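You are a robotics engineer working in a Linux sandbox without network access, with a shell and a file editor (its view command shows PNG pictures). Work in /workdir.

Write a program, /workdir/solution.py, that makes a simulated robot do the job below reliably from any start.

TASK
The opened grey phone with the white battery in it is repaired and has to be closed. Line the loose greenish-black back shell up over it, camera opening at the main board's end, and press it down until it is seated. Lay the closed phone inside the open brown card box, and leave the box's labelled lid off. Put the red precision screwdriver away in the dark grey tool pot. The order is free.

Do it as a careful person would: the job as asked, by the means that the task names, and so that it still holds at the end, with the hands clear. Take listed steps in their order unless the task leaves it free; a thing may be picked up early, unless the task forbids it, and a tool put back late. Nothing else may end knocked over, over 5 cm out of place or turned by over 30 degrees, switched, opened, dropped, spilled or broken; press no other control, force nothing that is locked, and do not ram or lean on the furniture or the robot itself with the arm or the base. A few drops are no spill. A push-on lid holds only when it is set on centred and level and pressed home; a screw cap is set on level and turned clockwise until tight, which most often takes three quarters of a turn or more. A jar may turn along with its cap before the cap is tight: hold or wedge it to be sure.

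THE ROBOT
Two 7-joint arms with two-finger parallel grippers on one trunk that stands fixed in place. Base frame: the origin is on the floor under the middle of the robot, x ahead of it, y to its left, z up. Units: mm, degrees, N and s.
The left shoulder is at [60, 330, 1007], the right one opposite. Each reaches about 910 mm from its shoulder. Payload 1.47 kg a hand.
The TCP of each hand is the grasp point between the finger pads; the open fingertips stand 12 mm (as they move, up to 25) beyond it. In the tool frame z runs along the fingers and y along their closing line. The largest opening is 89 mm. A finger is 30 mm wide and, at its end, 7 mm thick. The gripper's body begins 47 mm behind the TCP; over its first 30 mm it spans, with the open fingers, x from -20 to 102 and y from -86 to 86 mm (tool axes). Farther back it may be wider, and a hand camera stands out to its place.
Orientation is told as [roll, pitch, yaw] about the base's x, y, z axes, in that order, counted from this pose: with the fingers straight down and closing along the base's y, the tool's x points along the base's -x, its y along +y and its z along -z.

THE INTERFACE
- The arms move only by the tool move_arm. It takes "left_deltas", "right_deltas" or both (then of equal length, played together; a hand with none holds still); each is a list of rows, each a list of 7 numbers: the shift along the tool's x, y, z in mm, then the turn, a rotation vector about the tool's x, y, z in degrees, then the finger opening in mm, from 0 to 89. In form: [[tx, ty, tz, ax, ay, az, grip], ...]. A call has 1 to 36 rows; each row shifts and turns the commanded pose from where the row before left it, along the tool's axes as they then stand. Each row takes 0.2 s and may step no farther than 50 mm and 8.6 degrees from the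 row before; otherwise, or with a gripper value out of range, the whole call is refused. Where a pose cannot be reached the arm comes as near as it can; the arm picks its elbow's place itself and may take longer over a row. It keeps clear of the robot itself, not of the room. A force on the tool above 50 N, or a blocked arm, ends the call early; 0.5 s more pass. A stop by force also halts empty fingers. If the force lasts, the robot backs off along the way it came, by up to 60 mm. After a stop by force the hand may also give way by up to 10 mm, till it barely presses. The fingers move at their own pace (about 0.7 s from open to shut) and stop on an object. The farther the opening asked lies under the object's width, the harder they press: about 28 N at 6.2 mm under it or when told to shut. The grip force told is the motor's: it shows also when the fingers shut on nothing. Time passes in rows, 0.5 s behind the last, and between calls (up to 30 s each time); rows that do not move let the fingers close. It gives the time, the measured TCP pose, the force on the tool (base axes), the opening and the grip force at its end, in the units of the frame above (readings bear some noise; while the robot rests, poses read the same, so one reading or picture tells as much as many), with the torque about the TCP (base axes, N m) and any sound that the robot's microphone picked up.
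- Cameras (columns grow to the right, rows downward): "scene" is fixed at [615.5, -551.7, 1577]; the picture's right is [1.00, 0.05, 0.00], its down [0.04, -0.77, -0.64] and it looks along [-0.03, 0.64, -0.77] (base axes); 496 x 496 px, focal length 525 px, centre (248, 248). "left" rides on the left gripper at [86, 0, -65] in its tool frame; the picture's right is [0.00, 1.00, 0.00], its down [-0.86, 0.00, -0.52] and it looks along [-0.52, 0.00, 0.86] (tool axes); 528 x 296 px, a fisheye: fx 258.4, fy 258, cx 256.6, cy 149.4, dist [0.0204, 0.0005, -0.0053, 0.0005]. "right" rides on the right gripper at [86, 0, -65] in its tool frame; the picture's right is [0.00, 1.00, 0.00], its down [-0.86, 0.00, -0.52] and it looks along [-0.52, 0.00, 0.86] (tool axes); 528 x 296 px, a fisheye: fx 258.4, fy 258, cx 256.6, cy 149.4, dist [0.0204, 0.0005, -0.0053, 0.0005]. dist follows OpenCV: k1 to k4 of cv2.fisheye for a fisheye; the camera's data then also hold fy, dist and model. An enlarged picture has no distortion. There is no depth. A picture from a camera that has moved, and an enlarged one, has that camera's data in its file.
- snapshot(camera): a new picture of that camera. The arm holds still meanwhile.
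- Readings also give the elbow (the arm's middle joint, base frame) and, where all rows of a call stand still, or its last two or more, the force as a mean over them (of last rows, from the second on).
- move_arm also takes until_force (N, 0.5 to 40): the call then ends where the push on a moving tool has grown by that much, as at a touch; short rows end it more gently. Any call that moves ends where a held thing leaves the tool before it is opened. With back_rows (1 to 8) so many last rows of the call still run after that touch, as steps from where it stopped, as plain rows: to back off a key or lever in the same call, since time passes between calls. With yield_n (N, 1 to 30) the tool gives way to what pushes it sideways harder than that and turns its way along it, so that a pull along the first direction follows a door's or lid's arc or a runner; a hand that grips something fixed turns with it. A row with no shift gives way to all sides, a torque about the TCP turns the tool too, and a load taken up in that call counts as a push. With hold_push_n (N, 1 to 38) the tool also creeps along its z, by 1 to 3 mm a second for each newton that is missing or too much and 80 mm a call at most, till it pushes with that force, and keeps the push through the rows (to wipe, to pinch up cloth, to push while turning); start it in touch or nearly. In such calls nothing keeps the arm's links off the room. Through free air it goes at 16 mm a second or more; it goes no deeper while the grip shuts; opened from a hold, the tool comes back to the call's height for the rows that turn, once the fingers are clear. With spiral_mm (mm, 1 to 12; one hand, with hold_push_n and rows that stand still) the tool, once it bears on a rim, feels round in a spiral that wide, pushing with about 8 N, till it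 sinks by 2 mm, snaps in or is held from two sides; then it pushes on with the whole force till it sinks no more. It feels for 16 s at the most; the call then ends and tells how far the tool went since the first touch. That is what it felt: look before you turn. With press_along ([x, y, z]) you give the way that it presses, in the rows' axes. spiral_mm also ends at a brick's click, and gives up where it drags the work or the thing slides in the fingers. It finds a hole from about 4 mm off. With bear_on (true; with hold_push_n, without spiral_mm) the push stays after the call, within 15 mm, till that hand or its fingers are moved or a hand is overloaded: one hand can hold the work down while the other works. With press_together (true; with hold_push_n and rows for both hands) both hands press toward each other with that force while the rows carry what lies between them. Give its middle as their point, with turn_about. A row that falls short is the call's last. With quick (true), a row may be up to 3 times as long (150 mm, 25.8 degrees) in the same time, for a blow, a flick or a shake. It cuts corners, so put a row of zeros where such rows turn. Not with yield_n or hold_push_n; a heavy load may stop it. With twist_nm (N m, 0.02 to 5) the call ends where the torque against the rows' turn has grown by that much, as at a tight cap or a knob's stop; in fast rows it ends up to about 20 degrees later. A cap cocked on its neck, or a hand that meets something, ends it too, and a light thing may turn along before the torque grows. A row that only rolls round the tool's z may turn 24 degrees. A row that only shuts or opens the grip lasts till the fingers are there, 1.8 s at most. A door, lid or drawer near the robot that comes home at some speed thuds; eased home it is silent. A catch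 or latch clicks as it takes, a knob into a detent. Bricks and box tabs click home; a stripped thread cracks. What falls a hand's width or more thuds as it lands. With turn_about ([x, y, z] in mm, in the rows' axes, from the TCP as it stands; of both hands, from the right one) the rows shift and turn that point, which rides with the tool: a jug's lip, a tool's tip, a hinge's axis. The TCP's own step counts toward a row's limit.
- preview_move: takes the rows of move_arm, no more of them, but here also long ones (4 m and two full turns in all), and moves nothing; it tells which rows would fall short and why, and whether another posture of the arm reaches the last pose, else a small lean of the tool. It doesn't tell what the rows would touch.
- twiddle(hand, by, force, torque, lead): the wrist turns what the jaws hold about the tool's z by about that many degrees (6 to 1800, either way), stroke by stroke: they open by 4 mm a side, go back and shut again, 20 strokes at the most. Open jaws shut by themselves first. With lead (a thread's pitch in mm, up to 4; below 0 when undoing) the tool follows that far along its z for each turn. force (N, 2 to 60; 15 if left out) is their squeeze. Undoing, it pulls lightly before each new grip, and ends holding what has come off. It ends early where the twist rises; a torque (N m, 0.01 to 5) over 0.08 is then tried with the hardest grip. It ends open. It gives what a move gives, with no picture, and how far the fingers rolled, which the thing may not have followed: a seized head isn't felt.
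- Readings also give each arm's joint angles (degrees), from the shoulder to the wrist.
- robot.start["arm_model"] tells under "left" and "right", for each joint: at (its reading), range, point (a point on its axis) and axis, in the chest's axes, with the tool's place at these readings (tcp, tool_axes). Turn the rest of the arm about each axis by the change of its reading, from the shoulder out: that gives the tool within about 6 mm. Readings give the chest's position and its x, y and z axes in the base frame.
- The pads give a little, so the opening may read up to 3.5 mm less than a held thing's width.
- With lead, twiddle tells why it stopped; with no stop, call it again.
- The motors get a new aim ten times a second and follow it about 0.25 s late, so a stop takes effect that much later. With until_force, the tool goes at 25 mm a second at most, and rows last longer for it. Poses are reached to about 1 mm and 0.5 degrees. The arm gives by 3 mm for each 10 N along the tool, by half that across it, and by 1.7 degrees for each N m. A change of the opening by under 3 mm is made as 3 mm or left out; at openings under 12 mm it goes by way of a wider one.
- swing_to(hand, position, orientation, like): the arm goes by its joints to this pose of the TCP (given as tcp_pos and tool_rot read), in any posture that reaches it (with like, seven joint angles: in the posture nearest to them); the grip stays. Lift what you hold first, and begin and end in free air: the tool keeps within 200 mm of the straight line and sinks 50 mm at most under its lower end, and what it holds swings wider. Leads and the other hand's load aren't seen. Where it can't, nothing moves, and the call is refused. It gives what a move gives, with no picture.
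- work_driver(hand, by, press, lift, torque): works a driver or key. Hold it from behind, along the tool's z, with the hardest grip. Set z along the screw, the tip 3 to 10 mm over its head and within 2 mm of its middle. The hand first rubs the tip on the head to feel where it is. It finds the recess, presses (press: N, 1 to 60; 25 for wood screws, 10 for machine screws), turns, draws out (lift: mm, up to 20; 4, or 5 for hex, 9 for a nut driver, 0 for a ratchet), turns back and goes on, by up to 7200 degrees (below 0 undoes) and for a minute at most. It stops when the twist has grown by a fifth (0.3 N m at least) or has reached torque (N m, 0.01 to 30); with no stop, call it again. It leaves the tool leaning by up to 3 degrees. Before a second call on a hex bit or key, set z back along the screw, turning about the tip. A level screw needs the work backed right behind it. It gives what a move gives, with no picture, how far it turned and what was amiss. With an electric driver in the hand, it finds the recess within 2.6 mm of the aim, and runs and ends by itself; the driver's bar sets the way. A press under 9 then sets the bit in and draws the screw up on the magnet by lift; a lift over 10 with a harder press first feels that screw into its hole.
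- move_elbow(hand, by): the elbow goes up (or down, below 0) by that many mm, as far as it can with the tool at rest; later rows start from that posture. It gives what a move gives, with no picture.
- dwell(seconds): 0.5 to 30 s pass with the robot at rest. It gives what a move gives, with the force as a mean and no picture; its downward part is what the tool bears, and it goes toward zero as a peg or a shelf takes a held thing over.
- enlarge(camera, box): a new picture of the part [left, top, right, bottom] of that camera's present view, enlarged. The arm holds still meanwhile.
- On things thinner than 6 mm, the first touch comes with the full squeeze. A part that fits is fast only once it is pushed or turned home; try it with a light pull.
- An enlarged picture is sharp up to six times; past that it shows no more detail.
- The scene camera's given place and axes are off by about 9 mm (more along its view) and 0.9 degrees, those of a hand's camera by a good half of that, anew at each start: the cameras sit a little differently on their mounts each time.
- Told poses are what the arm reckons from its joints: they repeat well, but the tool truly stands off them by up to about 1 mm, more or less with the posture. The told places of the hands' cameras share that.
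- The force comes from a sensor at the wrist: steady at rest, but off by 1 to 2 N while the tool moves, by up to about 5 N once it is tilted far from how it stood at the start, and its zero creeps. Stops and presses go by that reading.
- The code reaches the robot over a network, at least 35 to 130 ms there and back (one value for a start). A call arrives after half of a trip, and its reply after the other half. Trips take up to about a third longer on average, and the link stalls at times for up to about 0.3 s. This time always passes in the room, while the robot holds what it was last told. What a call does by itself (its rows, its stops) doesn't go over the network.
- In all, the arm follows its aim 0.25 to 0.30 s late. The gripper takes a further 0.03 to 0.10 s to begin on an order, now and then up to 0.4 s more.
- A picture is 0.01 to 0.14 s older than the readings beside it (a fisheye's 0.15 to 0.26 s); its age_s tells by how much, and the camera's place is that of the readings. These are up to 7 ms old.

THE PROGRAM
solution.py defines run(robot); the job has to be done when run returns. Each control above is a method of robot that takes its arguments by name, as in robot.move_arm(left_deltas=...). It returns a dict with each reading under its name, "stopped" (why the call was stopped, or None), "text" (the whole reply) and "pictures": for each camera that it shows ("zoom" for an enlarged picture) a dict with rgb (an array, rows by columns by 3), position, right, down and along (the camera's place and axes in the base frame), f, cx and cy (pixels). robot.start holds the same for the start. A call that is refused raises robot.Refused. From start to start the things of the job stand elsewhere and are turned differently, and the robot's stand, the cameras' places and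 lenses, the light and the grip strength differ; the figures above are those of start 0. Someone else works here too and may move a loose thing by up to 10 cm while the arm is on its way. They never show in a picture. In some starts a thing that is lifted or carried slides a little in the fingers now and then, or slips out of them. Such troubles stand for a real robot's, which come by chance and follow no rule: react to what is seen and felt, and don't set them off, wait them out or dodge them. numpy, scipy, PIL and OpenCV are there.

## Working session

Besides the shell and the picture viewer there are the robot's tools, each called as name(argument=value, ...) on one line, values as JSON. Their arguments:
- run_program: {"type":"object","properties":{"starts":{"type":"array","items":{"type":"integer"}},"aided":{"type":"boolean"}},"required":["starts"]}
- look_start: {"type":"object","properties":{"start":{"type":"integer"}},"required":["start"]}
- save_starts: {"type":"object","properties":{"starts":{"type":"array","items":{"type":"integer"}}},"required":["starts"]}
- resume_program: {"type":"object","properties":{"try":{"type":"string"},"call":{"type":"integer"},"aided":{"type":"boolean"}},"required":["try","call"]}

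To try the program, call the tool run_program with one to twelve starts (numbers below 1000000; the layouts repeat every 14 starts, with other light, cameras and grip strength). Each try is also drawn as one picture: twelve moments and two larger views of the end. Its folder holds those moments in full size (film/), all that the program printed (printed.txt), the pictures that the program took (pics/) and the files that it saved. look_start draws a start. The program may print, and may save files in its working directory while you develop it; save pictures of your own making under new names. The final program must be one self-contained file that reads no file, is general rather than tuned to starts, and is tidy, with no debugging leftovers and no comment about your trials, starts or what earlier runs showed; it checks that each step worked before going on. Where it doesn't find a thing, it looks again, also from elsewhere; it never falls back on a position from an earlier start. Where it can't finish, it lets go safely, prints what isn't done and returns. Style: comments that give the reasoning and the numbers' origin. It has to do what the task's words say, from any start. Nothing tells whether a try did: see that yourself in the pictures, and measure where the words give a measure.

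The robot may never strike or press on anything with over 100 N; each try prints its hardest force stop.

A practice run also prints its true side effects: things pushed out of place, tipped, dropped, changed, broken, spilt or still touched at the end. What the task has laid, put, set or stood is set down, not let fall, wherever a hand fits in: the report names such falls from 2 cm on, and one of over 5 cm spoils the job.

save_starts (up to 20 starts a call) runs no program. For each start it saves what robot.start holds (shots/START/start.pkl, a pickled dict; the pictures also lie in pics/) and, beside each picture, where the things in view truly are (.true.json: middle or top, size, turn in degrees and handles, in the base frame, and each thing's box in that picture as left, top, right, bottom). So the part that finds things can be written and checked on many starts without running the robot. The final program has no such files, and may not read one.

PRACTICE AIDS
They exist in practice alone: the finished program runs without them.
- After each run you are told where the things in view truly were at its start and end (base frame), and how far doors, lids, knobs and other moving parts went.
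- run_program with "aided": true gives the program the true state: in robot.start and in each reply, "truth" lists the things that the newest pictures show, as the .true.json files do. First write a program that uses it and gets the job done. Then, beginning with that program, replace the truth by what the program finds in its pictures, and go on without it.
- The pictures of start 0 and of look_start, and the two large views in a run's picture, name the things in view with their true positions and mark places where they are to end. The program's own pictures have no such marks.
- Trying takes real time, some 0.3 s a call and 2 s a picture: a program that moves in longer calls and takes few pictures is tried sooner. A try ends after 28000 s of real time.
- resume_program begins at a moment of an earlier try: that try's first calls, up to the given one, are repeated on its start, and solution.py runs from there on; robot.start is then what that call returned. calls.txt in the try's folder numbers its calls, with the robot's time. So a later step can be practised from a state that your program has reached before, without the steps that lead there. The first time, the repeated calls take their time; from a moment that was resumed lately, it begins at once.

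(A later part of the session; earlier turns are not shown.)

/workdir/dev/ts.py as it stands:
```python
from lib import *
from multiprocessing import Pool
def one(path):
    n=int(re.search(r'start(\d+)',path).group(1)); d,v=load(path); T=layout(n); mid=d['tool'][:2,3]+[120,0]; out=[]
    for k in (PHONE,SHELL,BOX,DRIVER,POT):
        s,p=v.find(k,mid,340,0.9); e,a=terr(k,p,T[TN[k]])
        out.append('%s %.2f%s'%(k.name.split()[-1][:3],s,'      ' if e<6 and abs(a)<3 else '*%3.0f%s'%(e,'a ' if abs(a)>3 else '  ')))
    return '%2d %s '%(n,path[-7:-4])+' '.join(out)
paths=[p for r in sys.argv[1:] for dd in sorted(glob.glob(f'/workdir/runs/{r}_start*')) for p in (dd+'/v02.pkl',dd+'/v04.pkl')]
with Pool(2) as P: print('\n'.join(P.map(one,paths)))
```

run_program(starts=[14,15,16,3,4,19,20,21,22,23,24,26], aided=true)

```text
start 14: the program ran to its end; ended at 568 s after 288 calls; force stops 0; side effects: none; picture: runs/017_start14/film.png
truly, at the start (base frame, mm): opened grey phone middle [765.0, -129.0, 753.0], turned -90.0 degrees; brown card job box top [511.0, 153.0, 752.0], turned 84.0 degrees; red precision screwdriver middle [594.0, -171.0, 754.0], turned 0.0 degrees; grey tool pot middle [874.0, 151.0, 790.0], turned 39.0 degrees; brown card job box middle [511.0, 153.0, 767.0], turned 84.0 degrees; black back shell middle [640.0, -270.0, 754.0], turned -90.0 degrees; loudspeaker module middle [701.0, -149.0, 755.0], turned -90.0 degrees; blue bottle cap middle [788.0, 279.0, 1061.0], turned -50.0 degrees
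truly, at the end (base frame, mm): opened grey phone middle [760.0, -130.0, 753.0], turned -88.0 degrees; brown card job box top [511.0, 153.0, 752.0], turned 84.0 degrees; red precision screwdriver middle [874.0, 144.0, 796.0], turned -126.0 degrees; grey tool pot middle [874.0, 151.0, 790.0], turned 39.0 degrees; brown card job box lid middle [580.0, 400.0, 758.0], turned -90.0 degrees; blue bottle cap middle [788.0, 279.0, 1061.0], turned -50.0 degrees
truly, parts that move: grey phone power key slides from 0 (shut) to 1 (open) mm: -0 at the start, -0 to -0 on the way, -0 at the end; black phone power key slides from 0 (shut) to 1 (open) mm: -0 at the start, -0 to -0 on the way, -0 at the end; clear swing hood turns from 0 (shut) to 72 (open) degrees: -0 at the start, -0 to -0 on the way, -0 at the end; watch bracelet end turns from 0 (shut) to 100 (open) degrees: -0 at the start, -0 to -0 on the way, -0 at the end
Done: close the phone. Trouble (lay the closed phone in the box): the box is no longer where it was seen. Trouble (lay the closed phone in the box): the box is no longer where it was seen. Trouble (lay the closed phone in the box): the box is no longer where it was seen. Trouble (lay the closed phone in the box): the box is no longer where it was seen. Trouble (lay the closed phone in the box): the box is no longer where it was seen. Trouble (lay the closed phone in the box): the box is no longer where it was seen. Trouble (lay the closed phone in the box): the box is no longer where it was seen. Trouble (lay the closed phone in the box): the box is no longer where it was seen. Done: put the screwdriver in the pot. Not done: lay the closed phone in the box. | 75 pics 843 s real

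start 15: the program ran to its end; ended at 401 s after 209 calls; force stops 0; side effects: none; picture: runs/017_start15/film.png
truly, at the start (base frame, mm): opened grey phone middle [815.0, -29.0, 753.0], turned -90.0 degrees; brown card job box top [671.0, 194.0, 752.0], turned 76.0 degrees; red precision screwdriver middle [644.0, -71.0, 754.0], turned 0.0 degrees; grey tool pot middle [845.0, 226.0, 790.0], turned -53.0 degrees; black back shell middle [690.0, -170.0, 754.0], turned -90.0 degrees
truly, at the end (base frame, mm): opened grey phone middle [671.0, 193.0, 757.0], turned -14.0 degrees; brown card job box top [671.0, 194.0, 752.0], turned 76.0 degrees; red precision screwdriver middle [847.0, 231.0, 796.0], turned -114.0 degrees; grey tool pot middle [845.0, 225.0, 790.0], turned -53.0 degrees; brown card job box lid middle [630.0, 500.0, 758.0], turned -90.0 degrees; blue bottle cap middle [838.0, 379.0, 1061.0], turned -50.0 degrees
truly, parts that move: grey phone power key slides from 0 (shut) to 1 (open) mm: -0 at the start, -0 to -0 on the way, -0 at the end; black phone power key slides from 0 (shut) to 1 (open) mm: -0 at the start, -0 to -0 on the way, -0 at the end; clear swing hood turns from 0 (shut) to 72 (open) degrees: -0 at the start, -0 to -0 on the way, -0 at the end; watch bracelet end turns from 0 (shut) to 100 (open) degrees: -0 at the start, -0 to -0 on the way, -0 at the end
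Done: close the phone. Trouble (lay the closed phone in the box): the box is no longer where it was seen. Trouble (lay the closed phone in the box): the box is no longer where it was seen. Trouble (lay the closed phone in the box): the box is no longer where it was seen. Trouble (lay the closed phone in the box): the box is no longer where it was seen. Done: lay the closed phone in the box. Done: put the screwdriver in the pot. | 54 pics 633 s real

start 16: the program ran to its end; ended at 255 s after 126 calls; force stops 0; side effects: none; picture: runs/017_start16/film.png
truly, at the start (base frame, mm): opened grey phone middle [815.0, -79.0, 753.0], turned -90.0 degrees; brown card job box top [534.0, -79.0, 752.0], turned -81.0 degrees; red precision screwdriver middle [644.0, -121.0, 754.0], turned 0.0 degrees; grey tool pot middle [853.0, 157.0, 790.0], turned -126.0 degrees; brown card job box middle [534.0, -79.0, 767.0], turned -81.0 degrees
truly, at the end (base frame, mm): opened grey phone middle [534.0, -77.0, 757.0], turned 8.0 degrees; brown card job box top [535.0, -80.0, 752.0], turned -81.0 degrees; red precision screwdriver middle [852.0, 150.0, 796.0], turned -57.0 degrees; grey tool pot middle [854.0, 157.0, 790.0], turned -126.0 degrees; brown card job box lid middle [630.0, 450.0, 758.0], turned -90.0 degrees; blue bottle cap middle [838.0, 329.0, 1061.0], turned -50.0 degrees
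truly, parts that move: grey phone power key slides from 0 (shut) to 1 (open) mm: -0 at the start, -0 to -0 on the way, -0 at the end; black phone power key slides from 0 (shut) to 1 (open) mm: -0 at the start, -0 to -0 on the way, -0 at the end; clear swing hood turns from 0 (shut) to 72 (open) degrees: -0 at the start, -0 to -0 on the way, -0 at the end; watch bracelet end turns from 0 (shut) to 100 (open) degrees: -0 at the start, -0 to -0 on the way, -0 at the end
Done: close the phone. Done: lay the closed phone in the box. Trouble (put the screwdriver in the pot): the screwdriver has left the fingers. Done: put the screwdriver in the pot. | 31 pics 434 s real

start 3: the program ran to its end; ended at 222 s after 118 calls; force stops 0; side effects: none; picture: runs/017_start3/film.png
truly, at the start (base frame, mm): opened grey phone middle [765.0, -79.0, 753.0], turned -90.0 degrees; brown card job box top [609.0, 73.0, 752.0], turned -136.0 degrees; red precision screwdriver middle [594.0, -121.0, 754.0], turned 0.0 degrees; grey tool pot middle [869.0, 178.0, 790.0], turned 83.0 degrees; black back shell middle [640.0, -220.0, 754.0], turned -90.0 degrees; brown card job box middle [609.0, 73.0, 767.0], turned -136.0 degrees; loudspeaker module middle [701.0, -99.0, 755.0], turned -90.0 degrees
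truly, at the end (base frame, mm): opened grey phone middle [608.0, 74.0, 757.0], turned -47.0 degrees; brown card job box top [608.0, 74.0, 752.0], turned -137.0 degrees; red precision screwdriver middle [867.0, 170.0, 796.0], turned -123.0 degrees; grey tool pot middle [869.0, 178.0, 790.0], turned 83.0 degrees; brown card job box lid middle [580.0, 450.0, 758.0], turned -90.0 degrees; blue bottle cap middle [788.0, 329.0, 1061.0], turned -50.0 degrees; large water bottle middle [788.0, 329.0, 907.0], turned -50.0 degrees
truly, parts that move: grey phone power key slides from 0 (shut) to 1 (open) mm: -0 at the start, -0 to -0 on the way, -0 at the end; black phone power key slides from 0 (shut) to 1 (open) mm: -0 at the start, -0 to -0 on the way, -0 at the end; clear swing hood turns from 0 (shut) to 72 (open) degrees: -0 at the start, -0 to -0 on the way, -0 at the end; watch bracelet end turns from 0 (shut) to 100 (open) degrees: -0 at the start, -0 to -0 on the way, -0 at the end
Done: close the phone. Done: lay the closed phone in the box. Done: put the screwdriver in the pot. | 32 pics 380 s real

start 4: the program ran to its end; ended at 234 s after 116 calls; force stops 0; side effects: none; picture: runs/017_start4/film.png
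truly, at the start (base frame, mm): opened grey phone middle [765.0, -129.0, 753.0], turned -90.0 degrees; brown card job box top [514.0, 94.0, 752.0], turned 84.0 degrees; red precision screwdriver middle [594.0, -171.0, 754.0], turned 0.0 degrees; grey tool pot middle [762.0, 96.0, 790.0], turned 156.0 degrees; brown card job box middle [514.0, 94.0, 767.0], turned 84.0 degrees; black back shell middle [640.0, -270.0, 754.0], turned -90.0 degrees; loudspeaker module middle [701.0, -149.0, 755.0], turned -90.0 degrees
truly, at the end (base frame, mm): opened grey phone middle [514.0, 96.0, 757.0], turned -8.0 degrees; brown card job box top [514.0, 93.0, 752.0], turned 84.0 degrees; red precision screwdriver middle [767.0, 89.0, 796.0], turned -110.0 degrees; grey tool pot middle [762.0, 96.0, 790.0], turned 156.0 degrees; brown card job box lid middle [580.0, 400.0, 758.0], turned -90.0 degrees; blue bottle cap middle [788.0, 279.0, 1061.0], turned -50.0 degrees
truly, parts that move: grey phone power key slides from 0 (shut) to 1 (open) mm: -0 at the start, -0 to -0 on the way, -0 at the end; black phone power key slides from 0 (shut) to 1 (open) mm: -0 at the start, -0 to -0 on the way, -0 at the end; clear swing hood turns from 0 (shut) to 72 (open) degrees: -0 at the start, -0 to -0 on the way, -0 at the end
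Done: close the phone. Trouble (lay the closed phone in the box): the box is no longer where it was seen. Done: lay the closed phone in the box. Done: put the screwdriver in the pot. | 31 pics 397 s real

start 19: the program ran to its end; ended at 236 s after 119 calls; force stops 0; side effects: none; picture: runs/017_start19/film.png
truly, at the start (base frame, mm): opened grey phone middle [765.0, -79.0, 753.0], turned -90.0 degrees; brown card job box top [565.0, 93.0, 752.0], turned -61.0 degrees; red precision screwdriver middle [594.0, -121.0, 754.0], turned 0.0 degrees; grey tool pot middle [753.0, 131.0, 790.0], turned 176.0 degrees; brown card job box middle [565.0, 93.0, 767.0], turned -61.0 degrees; blue bottle cap middle [788.0, 329.0, 1061.0], turned -50.0 degrees; brown card job box lid middle [580.0, 450.0, 758.0], turned -90.0 degrees; large water bottle middle [788.0, 329.0, 907.0], turned -50.0 degrees
truly, at the end (base frame, mm): opened grey phone middle [565.0, 96.0, 757.0], turned 28.0 degrees; brown card job box top [566.0, 93.0, 752.0], turned -61.0 degrees; red precision screwdriver middle [757.0, 126.0, 796.0], turned -90.0 degrees; grey tool pot middle [754.0, 132.0, 790.0], turned 176.0 degrees; brown card job box lid middle [580.0, 450.0, 758.0], turned -90.0 degrees; blue bottle cap middle [788.0, 329.0, 1061.0], turned -50.0 degrees; large water bottle middle [788.0, 329.0, 907.0], turned -50.0 degrees
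truly, parts that move: grey phone power key slides from 0 (shut) to 1 (open) mm: -0 at the start, -0 to -0 on the way, -0 at the end; black phone power key slides from 0 (shut) to 1 (open) mm: -0 at the start, -0 to -0 on the way, -0 at the end
Done: close the phone. Trouble (lay the closed phone in the box): the box is no longer where it was seen. Done: lay the closed phone in the box. Done: put the screwdriver in the pot. | 34 pics 404 s real

start 20: the program ran to its end; ended at 725 s after 385 calls; force stops 0; side effects: none; picture: runs/017_start20/film.png
truly, at the start (base frame, mm): opened grey phone middle [765.0, -79.0, 753.0], turned -90.0 degrees; brown card job box top [515.0, 224.0, 752.0], turned 173.0 degrees; red precision screwdriver middle [594.0, -121.0, 754.0], turned 0.0 degrees; grey tool pot middle [784.0, 199.0, 790.0], turned -19.0 degrees; brown card job box middle [515.0, 224.0, 767.0], turned 173.0 degrees; black back shell middle [640.0, -220.0, 754.0], turned -90.0 degrees; blue bottle cap middle [788.0, 329.0, 1061.0], turned -50.0 degrees; loudspeaker module middle [701.0, -99.0, 755.0], turned -90.0 degrees; brown card job box lid middle [580.0, 450.0, 758.0], turned -90.0 degrees; large water bottle middle [788.0, 329.0, 907.0], turned -50.0 degrees
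truly, at the end (base frame, mm): opened grey phone middle [517.0, 223.0, 757.0], turned -97.0 degrees; brown card job box top [515.0, 224.0, 752.0], turned 172.0 degrees; red precision screwdriver middle [787.0, 195.0, 796.0], turned -34.0 degrees; grey tool pot middle [785.0, 199.0, 790.0], turned -19.0 degrees; brown card job box lid middle [580.0, 450.0, 758.0], turned -90.0 degrees; blue bottle cap middle [788.0, 329.0, 1061.0], turned -50.0 degrees; white phone battery middle [503.0, 225.0, 759.0], turned -97.0 degrees; loudspeaker module middle [451.0, 212.0, 758.0], turned -97.0 degrees; black back shell middle [517.0, 223.0, 759.0], turned -97.0 degrees; brown card job box middle [515.0, 224.0, 767.0], turned 172.0 degrees; black main board middle [567.0, 217.0, 759.0], turned -97.0 degrees; large water bottle middle [788.0, 329.0, 907.0], turned -50.0 degrees
truly, parts that move: grey phone power key slides from 0 (shut) to 1 (open) mm: -0 at the start, -0 to -0 on the way, -0 at the end; black phone power key slides from 0 (shut) to 1 (open) mm: -0 at the start, -0 to -0 on the way, -0 at the end; clear swing hood turns from 0 (shut) to 72 (open) degrees: -0 at the start, -0 to -0 on the way, -0 at the end
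Done: close the phone. Trouble (lay the closed phone in the box): the closed phone has left the fingers. Trouble (lay the closed phone in the box): the closed phone has left the fingers. Trouble (lay the closed phone in the box): the closed phone has left the fingers. Done: lay the closed phone in the box. Trouble (put the screwdriver in the pot): the screwdriver has left the fingers. Trouble (put the screwdriver in the pot): the screwdriver doesn't lie still within reach. Trouble (put the screwdriver in the pot): the screwdriver has left the fingers. Trouble (put the screwdriver in the pot): the screwdriver has left the fingers. Trouble (put the screwdriver in the pot): the screwdriver has left the fingers. Done: put the screwdriver in the pot. | 101 pics 963 s real

start 21: the program ran to its end; ended at 239 s after 115 calls; force stops 0; side effects: none; picture: runs/017_start21/film.png
truly, at the start (base frame, mm): opened grey phone middle [765.0, -129.0, 753.0], turned -90.0 degrees; brown card job box top [555.0, 185.0, 752.0], turned -96.0 degrees; red precision screwdriver middle [594.0, -171.0, 754.0], turned 0.0 degrees; grey tool pot middle [822.0, 124.0, 790.0], turned 20.0 degrees; black back shell middle [640.0, -270.0, 754.0], turned -90.0 degrees; brown card job box middle [555.0, 185.0, 767.0], turned -96.0 degrees; blue bottle cap middle [788.0, 279.0, 1061.0], turned -50.0 degrees
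truly, at the end (base frame, mm): opened grey phone middle [555.0, 187.0, 757.0], turned -5.0 degrees; brown card job box top [555.0, 185.0, 752.0], turned -96.0 degrees; red precision screwdriver middle [825.0, 129.0, 796.0], turned -162.0 degrees; grey tool pot middle [823.0, 123.0, 790.0], turned 19.0 degrees; brown card job box lid middle [580.0, 400.0, 758.0], turned -90.0 degrees; blue bottle cap middle [788.0, 279.0, 1061.0], turned -50.0 degrees; black main board middle [560.0, 236.0, 759.0], turned -5.0 degrees
truly, parts that move: grey phone power key slides from 0 (shut) to 1 (open) mm: -0 at the start, -0 to -0 on the way, -0 at the end; black phone power key slides from 0 (shut) to 1 (open) mm: -0 at the start, -0 to -0 on the way, -0 at the end; clear swing hood turns from 0 (shut) to 72 (open) degrees: -0 at the start, -0 to -0 on the way, -0 at the end
Done: close the phone. Done: lay the closed phone in the box. Trouble (put the screwdriver in the pot): the screwdriver has left the fingers. Done: put the screwdriver in the pot. | 32 pics 416 s real

start 22: the program ran to its end; ended at 1015 s after 646 calls; force stops 0; side effects: none; picture: runs/017_start22/film.png
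truly, at the start (base frame, mm): opened grey phone middle [765.0, -79.0, 753.0], turned -90.0 degrees; brown card job box top [548.0, 266.0, 752.0], turned 1.0 degrees; red precision screwdriver middle [594.0, -121.0, 754.0], turned 0.0 degrees; grey tool pot middle [905.0, 324.0, 790.0], turned -13.0 degrees; brown card job box middle [548.0, 266.0, 767.0], turned 1.0 degrees; blue bottle cap middle [788.0, 329.0, 1061.0], turned -50.0 degrees
truly, at the end (base frame, mm): opened grey phone middle [550.0, 266.0, 757.0], turned -89.0 degrees; brown card job box top [547.0, 267.0, 752.0], turned 0.0 degrees; red precision screwdriver middle [596.0, -87.0, 754.0], turned -55.0 degrees; grey tool pot middle [905.0, 324.0, 790.0], turned -13.0 degrees; brown card job box lid middle [580.0, 450.0, 758.0], turned -90.0 degrees; blue bottle cap middle [788.0, 329.0, 1061.0], turned -50.0 degrees; loudspeaker module middle [487.0, 245.0, 758.0], turned -89.0 degrees; white phone battery middle [537.0, 266.0, 759.0], turned -89.0 degrees; black back shell middle [550.0, 266.0, 759.0], turned -89.0 degrees; brown card job box middle [547.0, 267.0, 767.0], turned 0.0 degrees; black main board middle [600.0, 268.0, 759.0], turned -89.0 degrees; large water bottle middle [788.0, 329.0, 907.0], turned -50.0 degrees
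truly, parts that move: grey phone power key slides from 0 (shut) to 1 (open) mm: -0 at the start, -0 to -0 on the way, -0 at the end; black phone power key slides from 0 (shut) to 1 (open) mm: -0 at the start, -0 to -0 on the way, -0 at the end
Done: close the phone. Done: lay the closed phone in the box. Trouble (put the screwdriver in the pot): the screwdriver doesn't lie still within reach. Trouble (put the screwdriver in the pot): the screwdriver doesn't lie still within reach. Trouble (put the screwdriver in the pot): the screwdriver doesn't lie still within reach. Trouble (put the screwdriver in the pot): the screwdriver doesn't lie still within reach. Trouble (put the screwdriver in the pot): the screwdriver doesn't lie still within reach. Trouble (put the screwdriver in the pot): the screwdriver doesn't lie still within reach. Trouble (put the screwdriver in the pot): the screwdriver doesn't lie still within reach. Trouble (put the screwdriver in the pot): the screwdriver doesn't lie still within reach. Not done: put the screwdriver in the pot. | 191 pics 1217 s real

start 23: the program ran to its end; ended at 332 s after 186 calls; force stops 0; side effects: none; picture: runs/017_start23/film.png
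truly, at the start (base frame, mm): opened grey phone middle [815.0, -79.0, 753.0], turned -90.0 degrees; brown card job box top [685.0, 171.0, 752.0], turned 78.0 degrees; red precision screwdriver middle [644.0, -121.0, 754.0], turned 0.0 degrees; grey tool pot middle [918.0, 175.0, 790.0], turned -92.0 degrees; brown card job box middle [685.0, 171.0, 767.0], turned 78.0 degrees; blue bottle cap middle [838.0, 329.0, 1061.0], turned -50.0 degrees
truly, at the end (base frame, mm): opened grey phone middle [686.0, 171.0, 757.0], turned -12.0 degrees; brown card job box top [685.0, 170.0, 752.0], turned 78.0 degrees; red precision screwdriver middle [917.0, 169.0, 796.0], turned 145.0 degrees; grey tool pot middle [918.0, 175.0, 790.0], turned -92.0 degrees; brown card job box lid middle [630.0, 450.0, 758.0], turned -90.0 degrees; blue bottle cap middle [838.0, 329.0, 1061.0], turned -50.0 degrees
truly, parts that move: grey phone power key slides from 0 (shut) to 1 (open) mm: -0 at the start, -0 to -0 on the way, -0 at the end; black phone power key slides from 0 (shut) to 1 (open) mm: -0 at the start, -0 to -0 on the way, -0 at the end; clear swing hood turns from 0 (shut) to 72 (open) degrees: -0 at the start, -0 to -0 on the way, -0 at the end; watch bracelet end turns from 0 (shut) to 100 (open) degrees: -0 at the start, -0 to -0 on the way, -0 at the end
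Done: close the phone. Trouble (lay the closed phone in the box): the box is no longer where it was seen. Done: lay the closed phone in the box. Done: put the screwdriver in the pot. | 51 pics 520 s real

start 24: the program ran to its end; ended at 225 s after 114 calls; force stops 0; side effects: none; picture: runs/017_start24/film.png
truly, at the start (base frame, mm): opened grey phone middle [765.0, -79.0, 753.0], turned -90.0 degrees; brown card job box top [635.0, 72.0, 752.0], turned 41.0 degrees; red precision screwdriver middle [594.0, -121.0, 754.0], turned 0.0 degrees; grey tool pot middle [903.0, 297.0, 790.0], turned 76.0 degrees; black back shell middle [640.0, -220.0, 754.0], turned -90.0 degrees; blue bottle cap middle [788.0, 329.0, 1061.0], turned -50.0 degrees; loudspeaker module middle [701.0, -99.0, 755.0], turned -90.0 degrees; brown card job box middle [635.0, 72.0, 767.0], turned 41.0 degrees; white phone battery middle [751.0, -79.0, 755.0], turned -90.0 degrees
truly, at the end (base frame, mm): opened grey phone middle [633.0, 66.0, 757.0], turned -49.0 degrees; brown card job box top [635.0, 69.0, 752.0], turned 43.0 degrees; red precision screwdriver middle [905.0, 294.0, 796.0], turned 82.0 degrees; grey tool pot middle [903.0, 297.0, 790.0], turned 76.0 degrees; brown card job box lid middle [580.0, 450.0, 758.0], turned -90.0 degrees; blue bottle cap middle [788.0, 329.0, 1061.0], turned -50.0 degrees; large water bottle middle [788.0, 329.0, 907.0], turned -50.0 degrees
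truly, parts that move: grey phone power key slides from 0 (shut) to 1 (open) mm: -0 at the start, -0 to -0 on the way, -0 at the end; black phone power key slides from 0 (shut) to 1 (open) mm: -0 at the start, -0 to -0 on the way, -0 at the end; clear swing hood turns from 0 (shut) to 72 (open) degrees: -0 at the start, -0 to -0 on the way, -0 at the end
Done: close the phone. Done: lay the closed phone in the box. Done: put the screwdriver in the pot. | 30 pics 374 s real

start 26: the program ran to its end; ended at 218 s after 111 calls; force stops 0; side effects: none; picture: runs/017_start26/film.png
truly, at the start (base frame, mm): opened grey phone middle [715.0, -79.0, 753.0], turned -90.0 degrees; brown card job box top [495.0, 34.0, 752.0], turned 17.0 degrees; red precision screwdriver middle [544.0, -121.0, 754.0], turned 0.0 degrees; grey tool pot middle [697.0, 138.0, 790.0], turned -108.0 degrees; black back shell middle [590.0, -220.0, 754.0], turned -90.0 degrees; brown card job box middle [495.0, 34.0, 767.0], turned 17.0 degrees; loudspeaker module middle [651.0, -99.0, 755.0], turned -90.0 degrees; white phone battery middle [701.0, -79.0, 755.0], turned -90.0 degrees; blue bottle cap middle [738.0, 329.0, 1061.0], turned -50.0 degrees
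truly, at the end (base frame, mm): opened grey phone middle [498.0, 36.0, 757.0], turned -72.0 degrees; brown card job box top [495.0, 35.0, 752.0], turned 17.0 degrees; red precision screwdriver middle [694.0, 144.0, 796.0], turned -106.0 degrees; grey tool pot middle [697.0, 138.0, 790.0], turned -108.0 degrees; blue bottle cap middle [738.0, 329.0, 1061.0], turned -50.0 degrees; brown card job box lid middle [530.0, 450.0, 758.0], turned -90.0 degrees; large water bottle middle [738.0, 329.0, 907.0], turned -50.0 degrees
truly, parts that move: clear swing hood turns from 0 (shut) to 72 (open) degrees: -0 at the start, -0 to -0 on the way, -0 at the end; grey phone power key slides from 0 (shut) to 1 (open) mm: -0 at the start, -0 to -0 on the way, -0 at the end; black phone power key slides from 0 (shut) to 1 (open) mm: -0 at the start, -0 to -0 on the way, -0 at the end; watch bracelet end turns from 0 (shut) to 100 (open) degrees: -0 at the start, -0 to -0 on the way, -0 at the end
Done: close the phone. Trouble (lay the closed phone in the box): the box is no longer where it was seen. Done: lay the closed phone in the box. Done: put the screwdriver in the pot. | 30 pics 374 s real
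```

```bash
cd /workdir; cd runs; for s in 14 15 4 19 23 26 24 3; do echo "== $s"; grep -E "(judge|find|fit) box|uncov" 017_start$s/log.txt | sed -n '3,7p' | cut -c1-130; done; echo; awk '/PICK screw/{p=1} p' 017_start22/log.txt | head -30 | cut -c1-150
```

```text
== 14
112  v14 judge box 0.39 c1.00 (511.4 153.8 749.3 y82.9)  T[511, 153, 767] y84.0 t0 z[750.0, 784.0]
112  v15 find box 0.18 c0.33 (602.1 283.8 750.0 y160.4)  T[511, 153, 767] y84.0 t0 z[750.0, 784.0]
132  v16 find box 0.88 c0.77 (512.7 165.7 751.7 y84.0)  T[511, 153, 767] y84.0 t0 z[750.0, 784.0]
139  v17 find box 0.62 c0.91 (505.7 144.0 751.5 y84.3) 
162  v21 judge box 0.25 c1.00 (513.0 166.6 751.8 y83.9)  T[511, 153, 767] y84.0 t0 z[750.0, 784.0]
== 15
114  v14 judge box 0.25 c1.00 (671.2 192.2 750.9 y75.5)  T[671, 194, 767] y76.0 t0 z[750.0, 784.0]
114  v15 find box 0.48 c0.52 (799.0 258.9 750.3 y89.5)  T[671, 194, 767] y76.0 t0 z[750.0, 784.0]
133  v16 find box 0.96 c0.93 (671.0 191.9 752.4 y75.7)  T[671, 194, 767] y76.0 t0 z[750.0, 784.0]
140  v17 find box 0.63 c0.82 (670.1 176.1 750.7 y75.5) 
162  v21 judge box 0.35 c1.00 (670.8 192.6 750.5 y75.7)  T[671, 194, 767] y76.0 t0 z[750.0, 784.0]
== 4
119  v14 judge box 0.20 c1.00 (512.7 109.7 751.2 y83.2)  T[514, 94, 767] y84.0 t0 z[750.0, 784.0]
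119  v15 find box 0.01 c0.00 (622.6 189.5 751.2 y89.9)  T[514, 94, 767] y84.0 t0 z[750.0, 784.0]
139  v16 find box 0.84 c0.86 (511.3 95.2 749.0 y83.6)  T[514, 94, 767] y84.0 t0 z[750.0, 784.0]
146  v17 find box 0.66 c0.84 (517.4 93.5 748.7 y85.2)  T[514, 94, 767] y84.0 t0 z[750.0, 784.0]
170  v21 judge box 0.67 c1.00 (511.8 93.6 748.5 y83.2)  T[514, 94, 767] y84.0 t0 z[750.0, 784.0]
== 19
114  v14 judge box 0.24 c1.00 (562.3 91.6 752.1 y118.6)  T[565, 93, 767] y-61.0 t0 z[750.0, 784.0]
114  v15 find box 0.15 c0.28 (684.3 177.0 749.4 y27.8)  T[565, 93, 767] y-61.0 t0 z[750.0, 784.0]
135  v16 find box 0.86 c0.74 (563.6 95.9 746.3 y119.4)  T[565, 93, 767] y-61.0 t0 z[750.0, 784.0]
142  v17 find box 0.85 c0.64 (560.5 90.8 751.9 y118.5)  T[565, 93, 767] y-61.0 t0 z[750.0, 784.0]
166  v21 judge box 0.59 c1.00 (563.8 95.6 744.9 y118.8)  T[565, 93, 767] y-61.0 t0 z[750.0, 784.0]
== 23
116  v14 judge box 0.63 c1.00 (683.2 176.2 751.3 y78.1)  T[685, 171, 767] y78.0 t0 z[750.0, 784.0]
116  v15 find box 0.51 c0.66 (800.8 213.9 750.7 y88.6)  T[685, 171, 767] y78.0 t0 z[750.0, 784.0]
118  v16 fit box 0.25 (683.6 177.1 751.7 y78.1)  T[685, 171, 767] y78.0 t0 z[750.0, 784.0]
121  v17 judge box 0.51 c1.00 (684.2 177.1 751.3 y78.2)  T[685, 171, 767] y78.0 t0 z[750.0, 784.0]
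121  v18 find box 0.50 c0.65 (801.1 213.4 750.7 y89.6)  T[685, 171, 767] y78.0 t0 z[750.0, 784.0]
== 26
113  v14 judge box 0.31 c1.00 (499.0 50.8 751.6 y16.8)  T[495, 34, 767] y17.0 t0 z[750.0, 784.0]
113  v15 find box 0.01 c0.05 (589.7 -6.4 751.1 y90.7)  T[495, 34, 767] y17.0 t0 z[750.0, 784.0]
132  v16 find box 0.72 c0.73 (493.6 34.2 749.1 y17.3)  T[495, 34, 767] y17.0 t0 z[750.0, 784.0]
139  v17 find box 0.68 c0.62 (497.1 31.7 750.7 y16.2)  T[495, 34, 767] y17.0 t0 z[750.0, 784.0]
161  v21 judge box 0.85 c1.00 (493.6 36.3 748.9 y16.8)  T[495, 34, 767] y17.0 t0 z[750.0, 784.0]
== 24
114  v14 judge box 0.75 c1.00 (634.6 68.8 749.1 y41.1)  T[635, 72, 767] y41.0 t0 z[750.0, 784.0]
114  v15 find box 0.56 c0.72 (754.8 194.5 750.1 y89.6)  T[635, 72, 767] y41.0 t0 z[750.0, 784.0]
116  v16 fit box 0.75 (634.4 68.8 749.2 y41.0)  T[635, 72, 767] y41.0 t0 z[750.0, 784.0]
120  v17 fit box 0.70 (634.3 67.6 749.3 y41.4)  T[636, 71, 767] y42.0 t0 z[750.0, 784.0]
== 3
111  v14 judge box 0.76 c1.00 (610.6 76.2 745.4 y43.9)  T[609, 73, 767] y-136.0 t0 z[750.0, 784.0]
112  v15 fit box 0.55 (611.0 76.0 744.8 y43.6)  T[609, 73, 767] y-136.0 t0 z[750.0, 784.0]
115  v16 judge box 0.67 c1.00 (610.4 76.9 744.3 y42.8)  T[609, 73, 767] y-136.0 t0 z[750.0, 784.0]
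115  v17 find box 0.34 c0.64 (741.3 197.6 749.5 y84.3)  T[609, 73, 767] y-136.0 t0 z[750.0, 784.0]
118  v18 fit box 0.94 (609.0 74.2 744.7 y43.6)  T[609, 73, 767] y-136.0 t0 z[750.0, 784.0]

123 PICK screwdriver right
123  #66 travel r [ 594. -131.  821.   -0.    5.   95.] n 16 m 15 top 853
129  v19 judge screwdriver 0.83 c0.99 (593.1 -122.3 750.0 y93.7)  T[594, -121, 754] y0.0 t88 z[745.0, 762.0]
137   #71 touch off [ 0.6  0.5 -0.4 -0.1 -0.2 -0. ] z 775.5 stopped
138  v20 fit screwdriver 0.73 (593.5 -123.7 750.6 y93.8)  T[594, -121, 754] y0.0 t88 z[745.0, 762.0]
140   #74 grip 6.8 tips z 750.1 Fz 1.4
142 picked True
142  #75 travel r [584. -96. 801.  -0.   5.  40.] n 7 m 15 top 801
148   #78 touch off [ 0.3 -0.3  0.4  0.1  0.1 -0.3] z 776.6 stopped
151 PICK screwdriver left
151  #80 travel r [ 420. -440. 1110.   -0.   15.   -0.] n 12 m 15 top 1110
155  #81 travel l [ 559. -117.  823.   -0.  -20. -140.] n 22 m 15 top 1097
160  v21 judge screwdriver 0.67 c0.78 (592.8 -90.2 749.7 y39.4)  T[596, -87, 754] y-55.0 t88 z[745.0, 762.0]
160  v22 find screwdriver 0.81 c0.77 (593.5 -89.5 749.5 y39.6)  T[596, -87, 754] y-55.0 t88 z[745.0, 762.0]
169   #87 touch off [-0.4 -0.2  0.1  0.1 -0.2  0.1] z 778.5 stopped
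170  v23 fit screwdriver 0.49 (592.6 -90.6 750.5 y39.0)  T[596, -87, 754] y-55.0 t88 z[745.0, 762.0]
172 picked False
172 PICK screwdriver left
172  #90 travel l [ 559. -118.  823.   -0.  -20. -140.] n 1 m 15 top 823
173  v24 judge screwdriver 0.74 c0.78 (593.1 -90.0 749.1 y39.4)  T[596, -87, 754] y-55.0 t88 z[745.0, 762.0]
173  v25 find screwdriver 0.86 c0.77 (593.3 -89.9 749.6 y39.4)  T[596, -87, 754] y-55.0 t88 z[745.0, 762.0]
181   #96 touch off [ 0.1  0.1  0.3 -0.1  0.  -0.2] z 778.7 stopped
182  v26 fit screwdriver 0.51 (592.2 -90.8 750.7 y39.1)  T[596, -87, 754] y-55.0 t88 z[745.0, 762.0]
184 picked False
184 PICK screwdriver left
184  #99 travel l [ 559. -118.  823.   -0.  -20. -141.] n 1 m 15 top 823
185  v27 judge screwdriver 0.70 c0.78 (592.9 -90.0 749.1 y39.5)  T[596, -87, 754] y-55.0 t88 z[745.0, 762.0]
185  v28 find screwdriver 0.87 c0.77 (593.6 -89.6 749.5 y39.6)  T[596, -87, 754] y-55.0 t88 z[745.0, 762.0]
193   #105 touch off [ 0.   0.5  0.2  0.  -0.  -0.3] z 778.6 stopped
194  v29 fit screwdriver 0.49 (592.6 -90.5 750.4 y39.1)  T[596, -87, 754] y-55.0 t88 z[745.0, 762.0]
```

```bash
cd /workdir/runs; for s in 20 16 21; do echo "== $s"; grep -E -B3 "left the tool|left the fingers" 017_start$s/log.txt | grep -vE "^Trouble|^--" | cut -c1-150 | grep -E "grip|STOP|travel|weight|touch" ; done
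```

```text
== 20
105   #49 touch off [ 0.1  0.5 -2.2  0.  -0.   0. ] z 769.6 stopped
108   #52 grip 76.4 tips z 750.4 Fz -0.2
110   #53 r at [743.1 -80.1 797.8   0.1  31.1   0.8] F [ 0.06  0.19 -0.32] w 65.5 STOP stopped in row 6 (right hand): the held thing left the tool; th
144   weight 1.53
144  #71 travel r [502. 229. 837.  -0.  20.  -8.] n 16 m 11 top 837
146   #72 r at [672.2   8.4 808.5  -0.3  27.6  -2.1] F [ 0.3 -0.2 -0.9] w 65.5 STOP stopped in row 5 (right hand): the held thing left the tool; the c
180   weight 1.78
180  #90 travel r [502. 229. 836.   0.  20.  -8.] n 14 m 10 top 836
182   #91 r at [634.2  52.5 811.1   0.2  27.3  -3.8] F [ 0.6  0.5 -0.8] w 65.5 STOP stopped in row 6 (right hand): the held thing left the tool; the c
296   #162 grip 10.1 tips z 750.2 Fz 0.2
298  #163 travel r [706. 108. 944. -11.  72.  62.] n 32 m 15 top 944
300   #164 r at [ 608.7 -140.7  819.5    0.   -12.7  -61. ] F [ 0.8 -0.4 -0.5] w 0.0 STOP stopped in row 5 (right hand): the held thing left the tool;
460   #254 grip 10.1 tips z 750.3 Fz -0.2
461  #255 travel r [706. 108. 943. -11.  72.  62.] n 34 m 15 top 943
465   #256 r at [583.  -80.9 845.    0.1   0.4 -24.4] F [ 0.5  0.  -0.1] w 0.0 STOP stopped in row 13 (right hand): the held thing left the tool; the 
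552   #302 touch off [-0.2 -0.3 -0.1 -0.   0.3  0.1] z 778.3 stopped
555   #305 grip 10.1 tips z 750.2 Fz 0.4
557   #306 r at [ 569.9 -104.4  804.2    0.2  -20.2  -41.7] F [ 0.52  0.19 -0.82] w 0.0 STOP stopped in row 6 (right hand): the held thing left the to
644   #353 grip 10.1 tips z 749.9 Fz -0.5
646  #354 travel r [679. 145. 943.  12.  70.  13.] n 26 m 15 top 943
652   #355 r at [642.4  68.5 901.3   4.4  37.5  24.4] F [ 0.2  0.2 -0.7] w 0.0 STOP stopped in row 20 (right hand): the held thing left the tool; the 
== 16
172   #92 grip 10.1 tips z 750.2 Fz 0.0
173  #93 travel l [745. 178. 946.  -0.  59. -12.] n 41 m 15 top 946
176   #94 l at [650.  -26.6 946.3  -0.2 -20.2  99.3] F [-0.3 -0.2 -0.4] w 0.0 STOP stopped in row 8 (left hand): the held thing left the tool; the com
== 21
150   #82 grip 9.9 tips z 750.2 Fz 0.3
152  #83 travel r [735.  54. 945.  -7.  67.  46.] n 29 m 15 top 945
160   #84 r at [733.8  53.5 945.7  -6.4  67.   46.2] F [ 1.22 -1.42 -0.6 ] w 0.0 STOP stopped in row 31 (right hand): the held thing left the tool; th
```

```bash
cd /workdir && ls && wc -l parts/* dev/*.py && cat build.sh
```

```text
build.sh
dev
parts
parts_v1
pics
runs
shots
solution.py
start0
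viz
   90 parts/1_head.py
  329 parts/2_vision.py
  242 parts/3_arm.py
  466 parts/4_job.py
   72 dev/base.py
    7 dev/bot.py
  121 dev/devlog.py
   25 dev/e1.py
   36 dev/e2.py
   40 dev/e3.py
   17 dev/e4.py
   24 dev/e5.py
   17 dev/e6.py
   50 dev/e7.py
   26 dev/e8.py
   57 dev/fing.py
   34 dev/fk.py
   23 dev/lib.py
   17 dev/meas.py
   10 dev/mont.py
   17 dev/shelf.py
   12 dev/td.py
   25 dev/tp.py
   11 dev/tp2.py
   10 dev/ts.py
   44 dev/tv.py
 1822 total
#!/bin/sh
cd /workdir
cat parts/1_head.py parts/2_vision.py parts/3_arm.py parts/4_job.py > solution.py
[ "$1" = dev ] && cat dev/devlog.py >> solution.py
python3 -c "import ast;ast.parse(open('solution.py').read());exec(open('solution.py').read())" && wc -l solution.py
```

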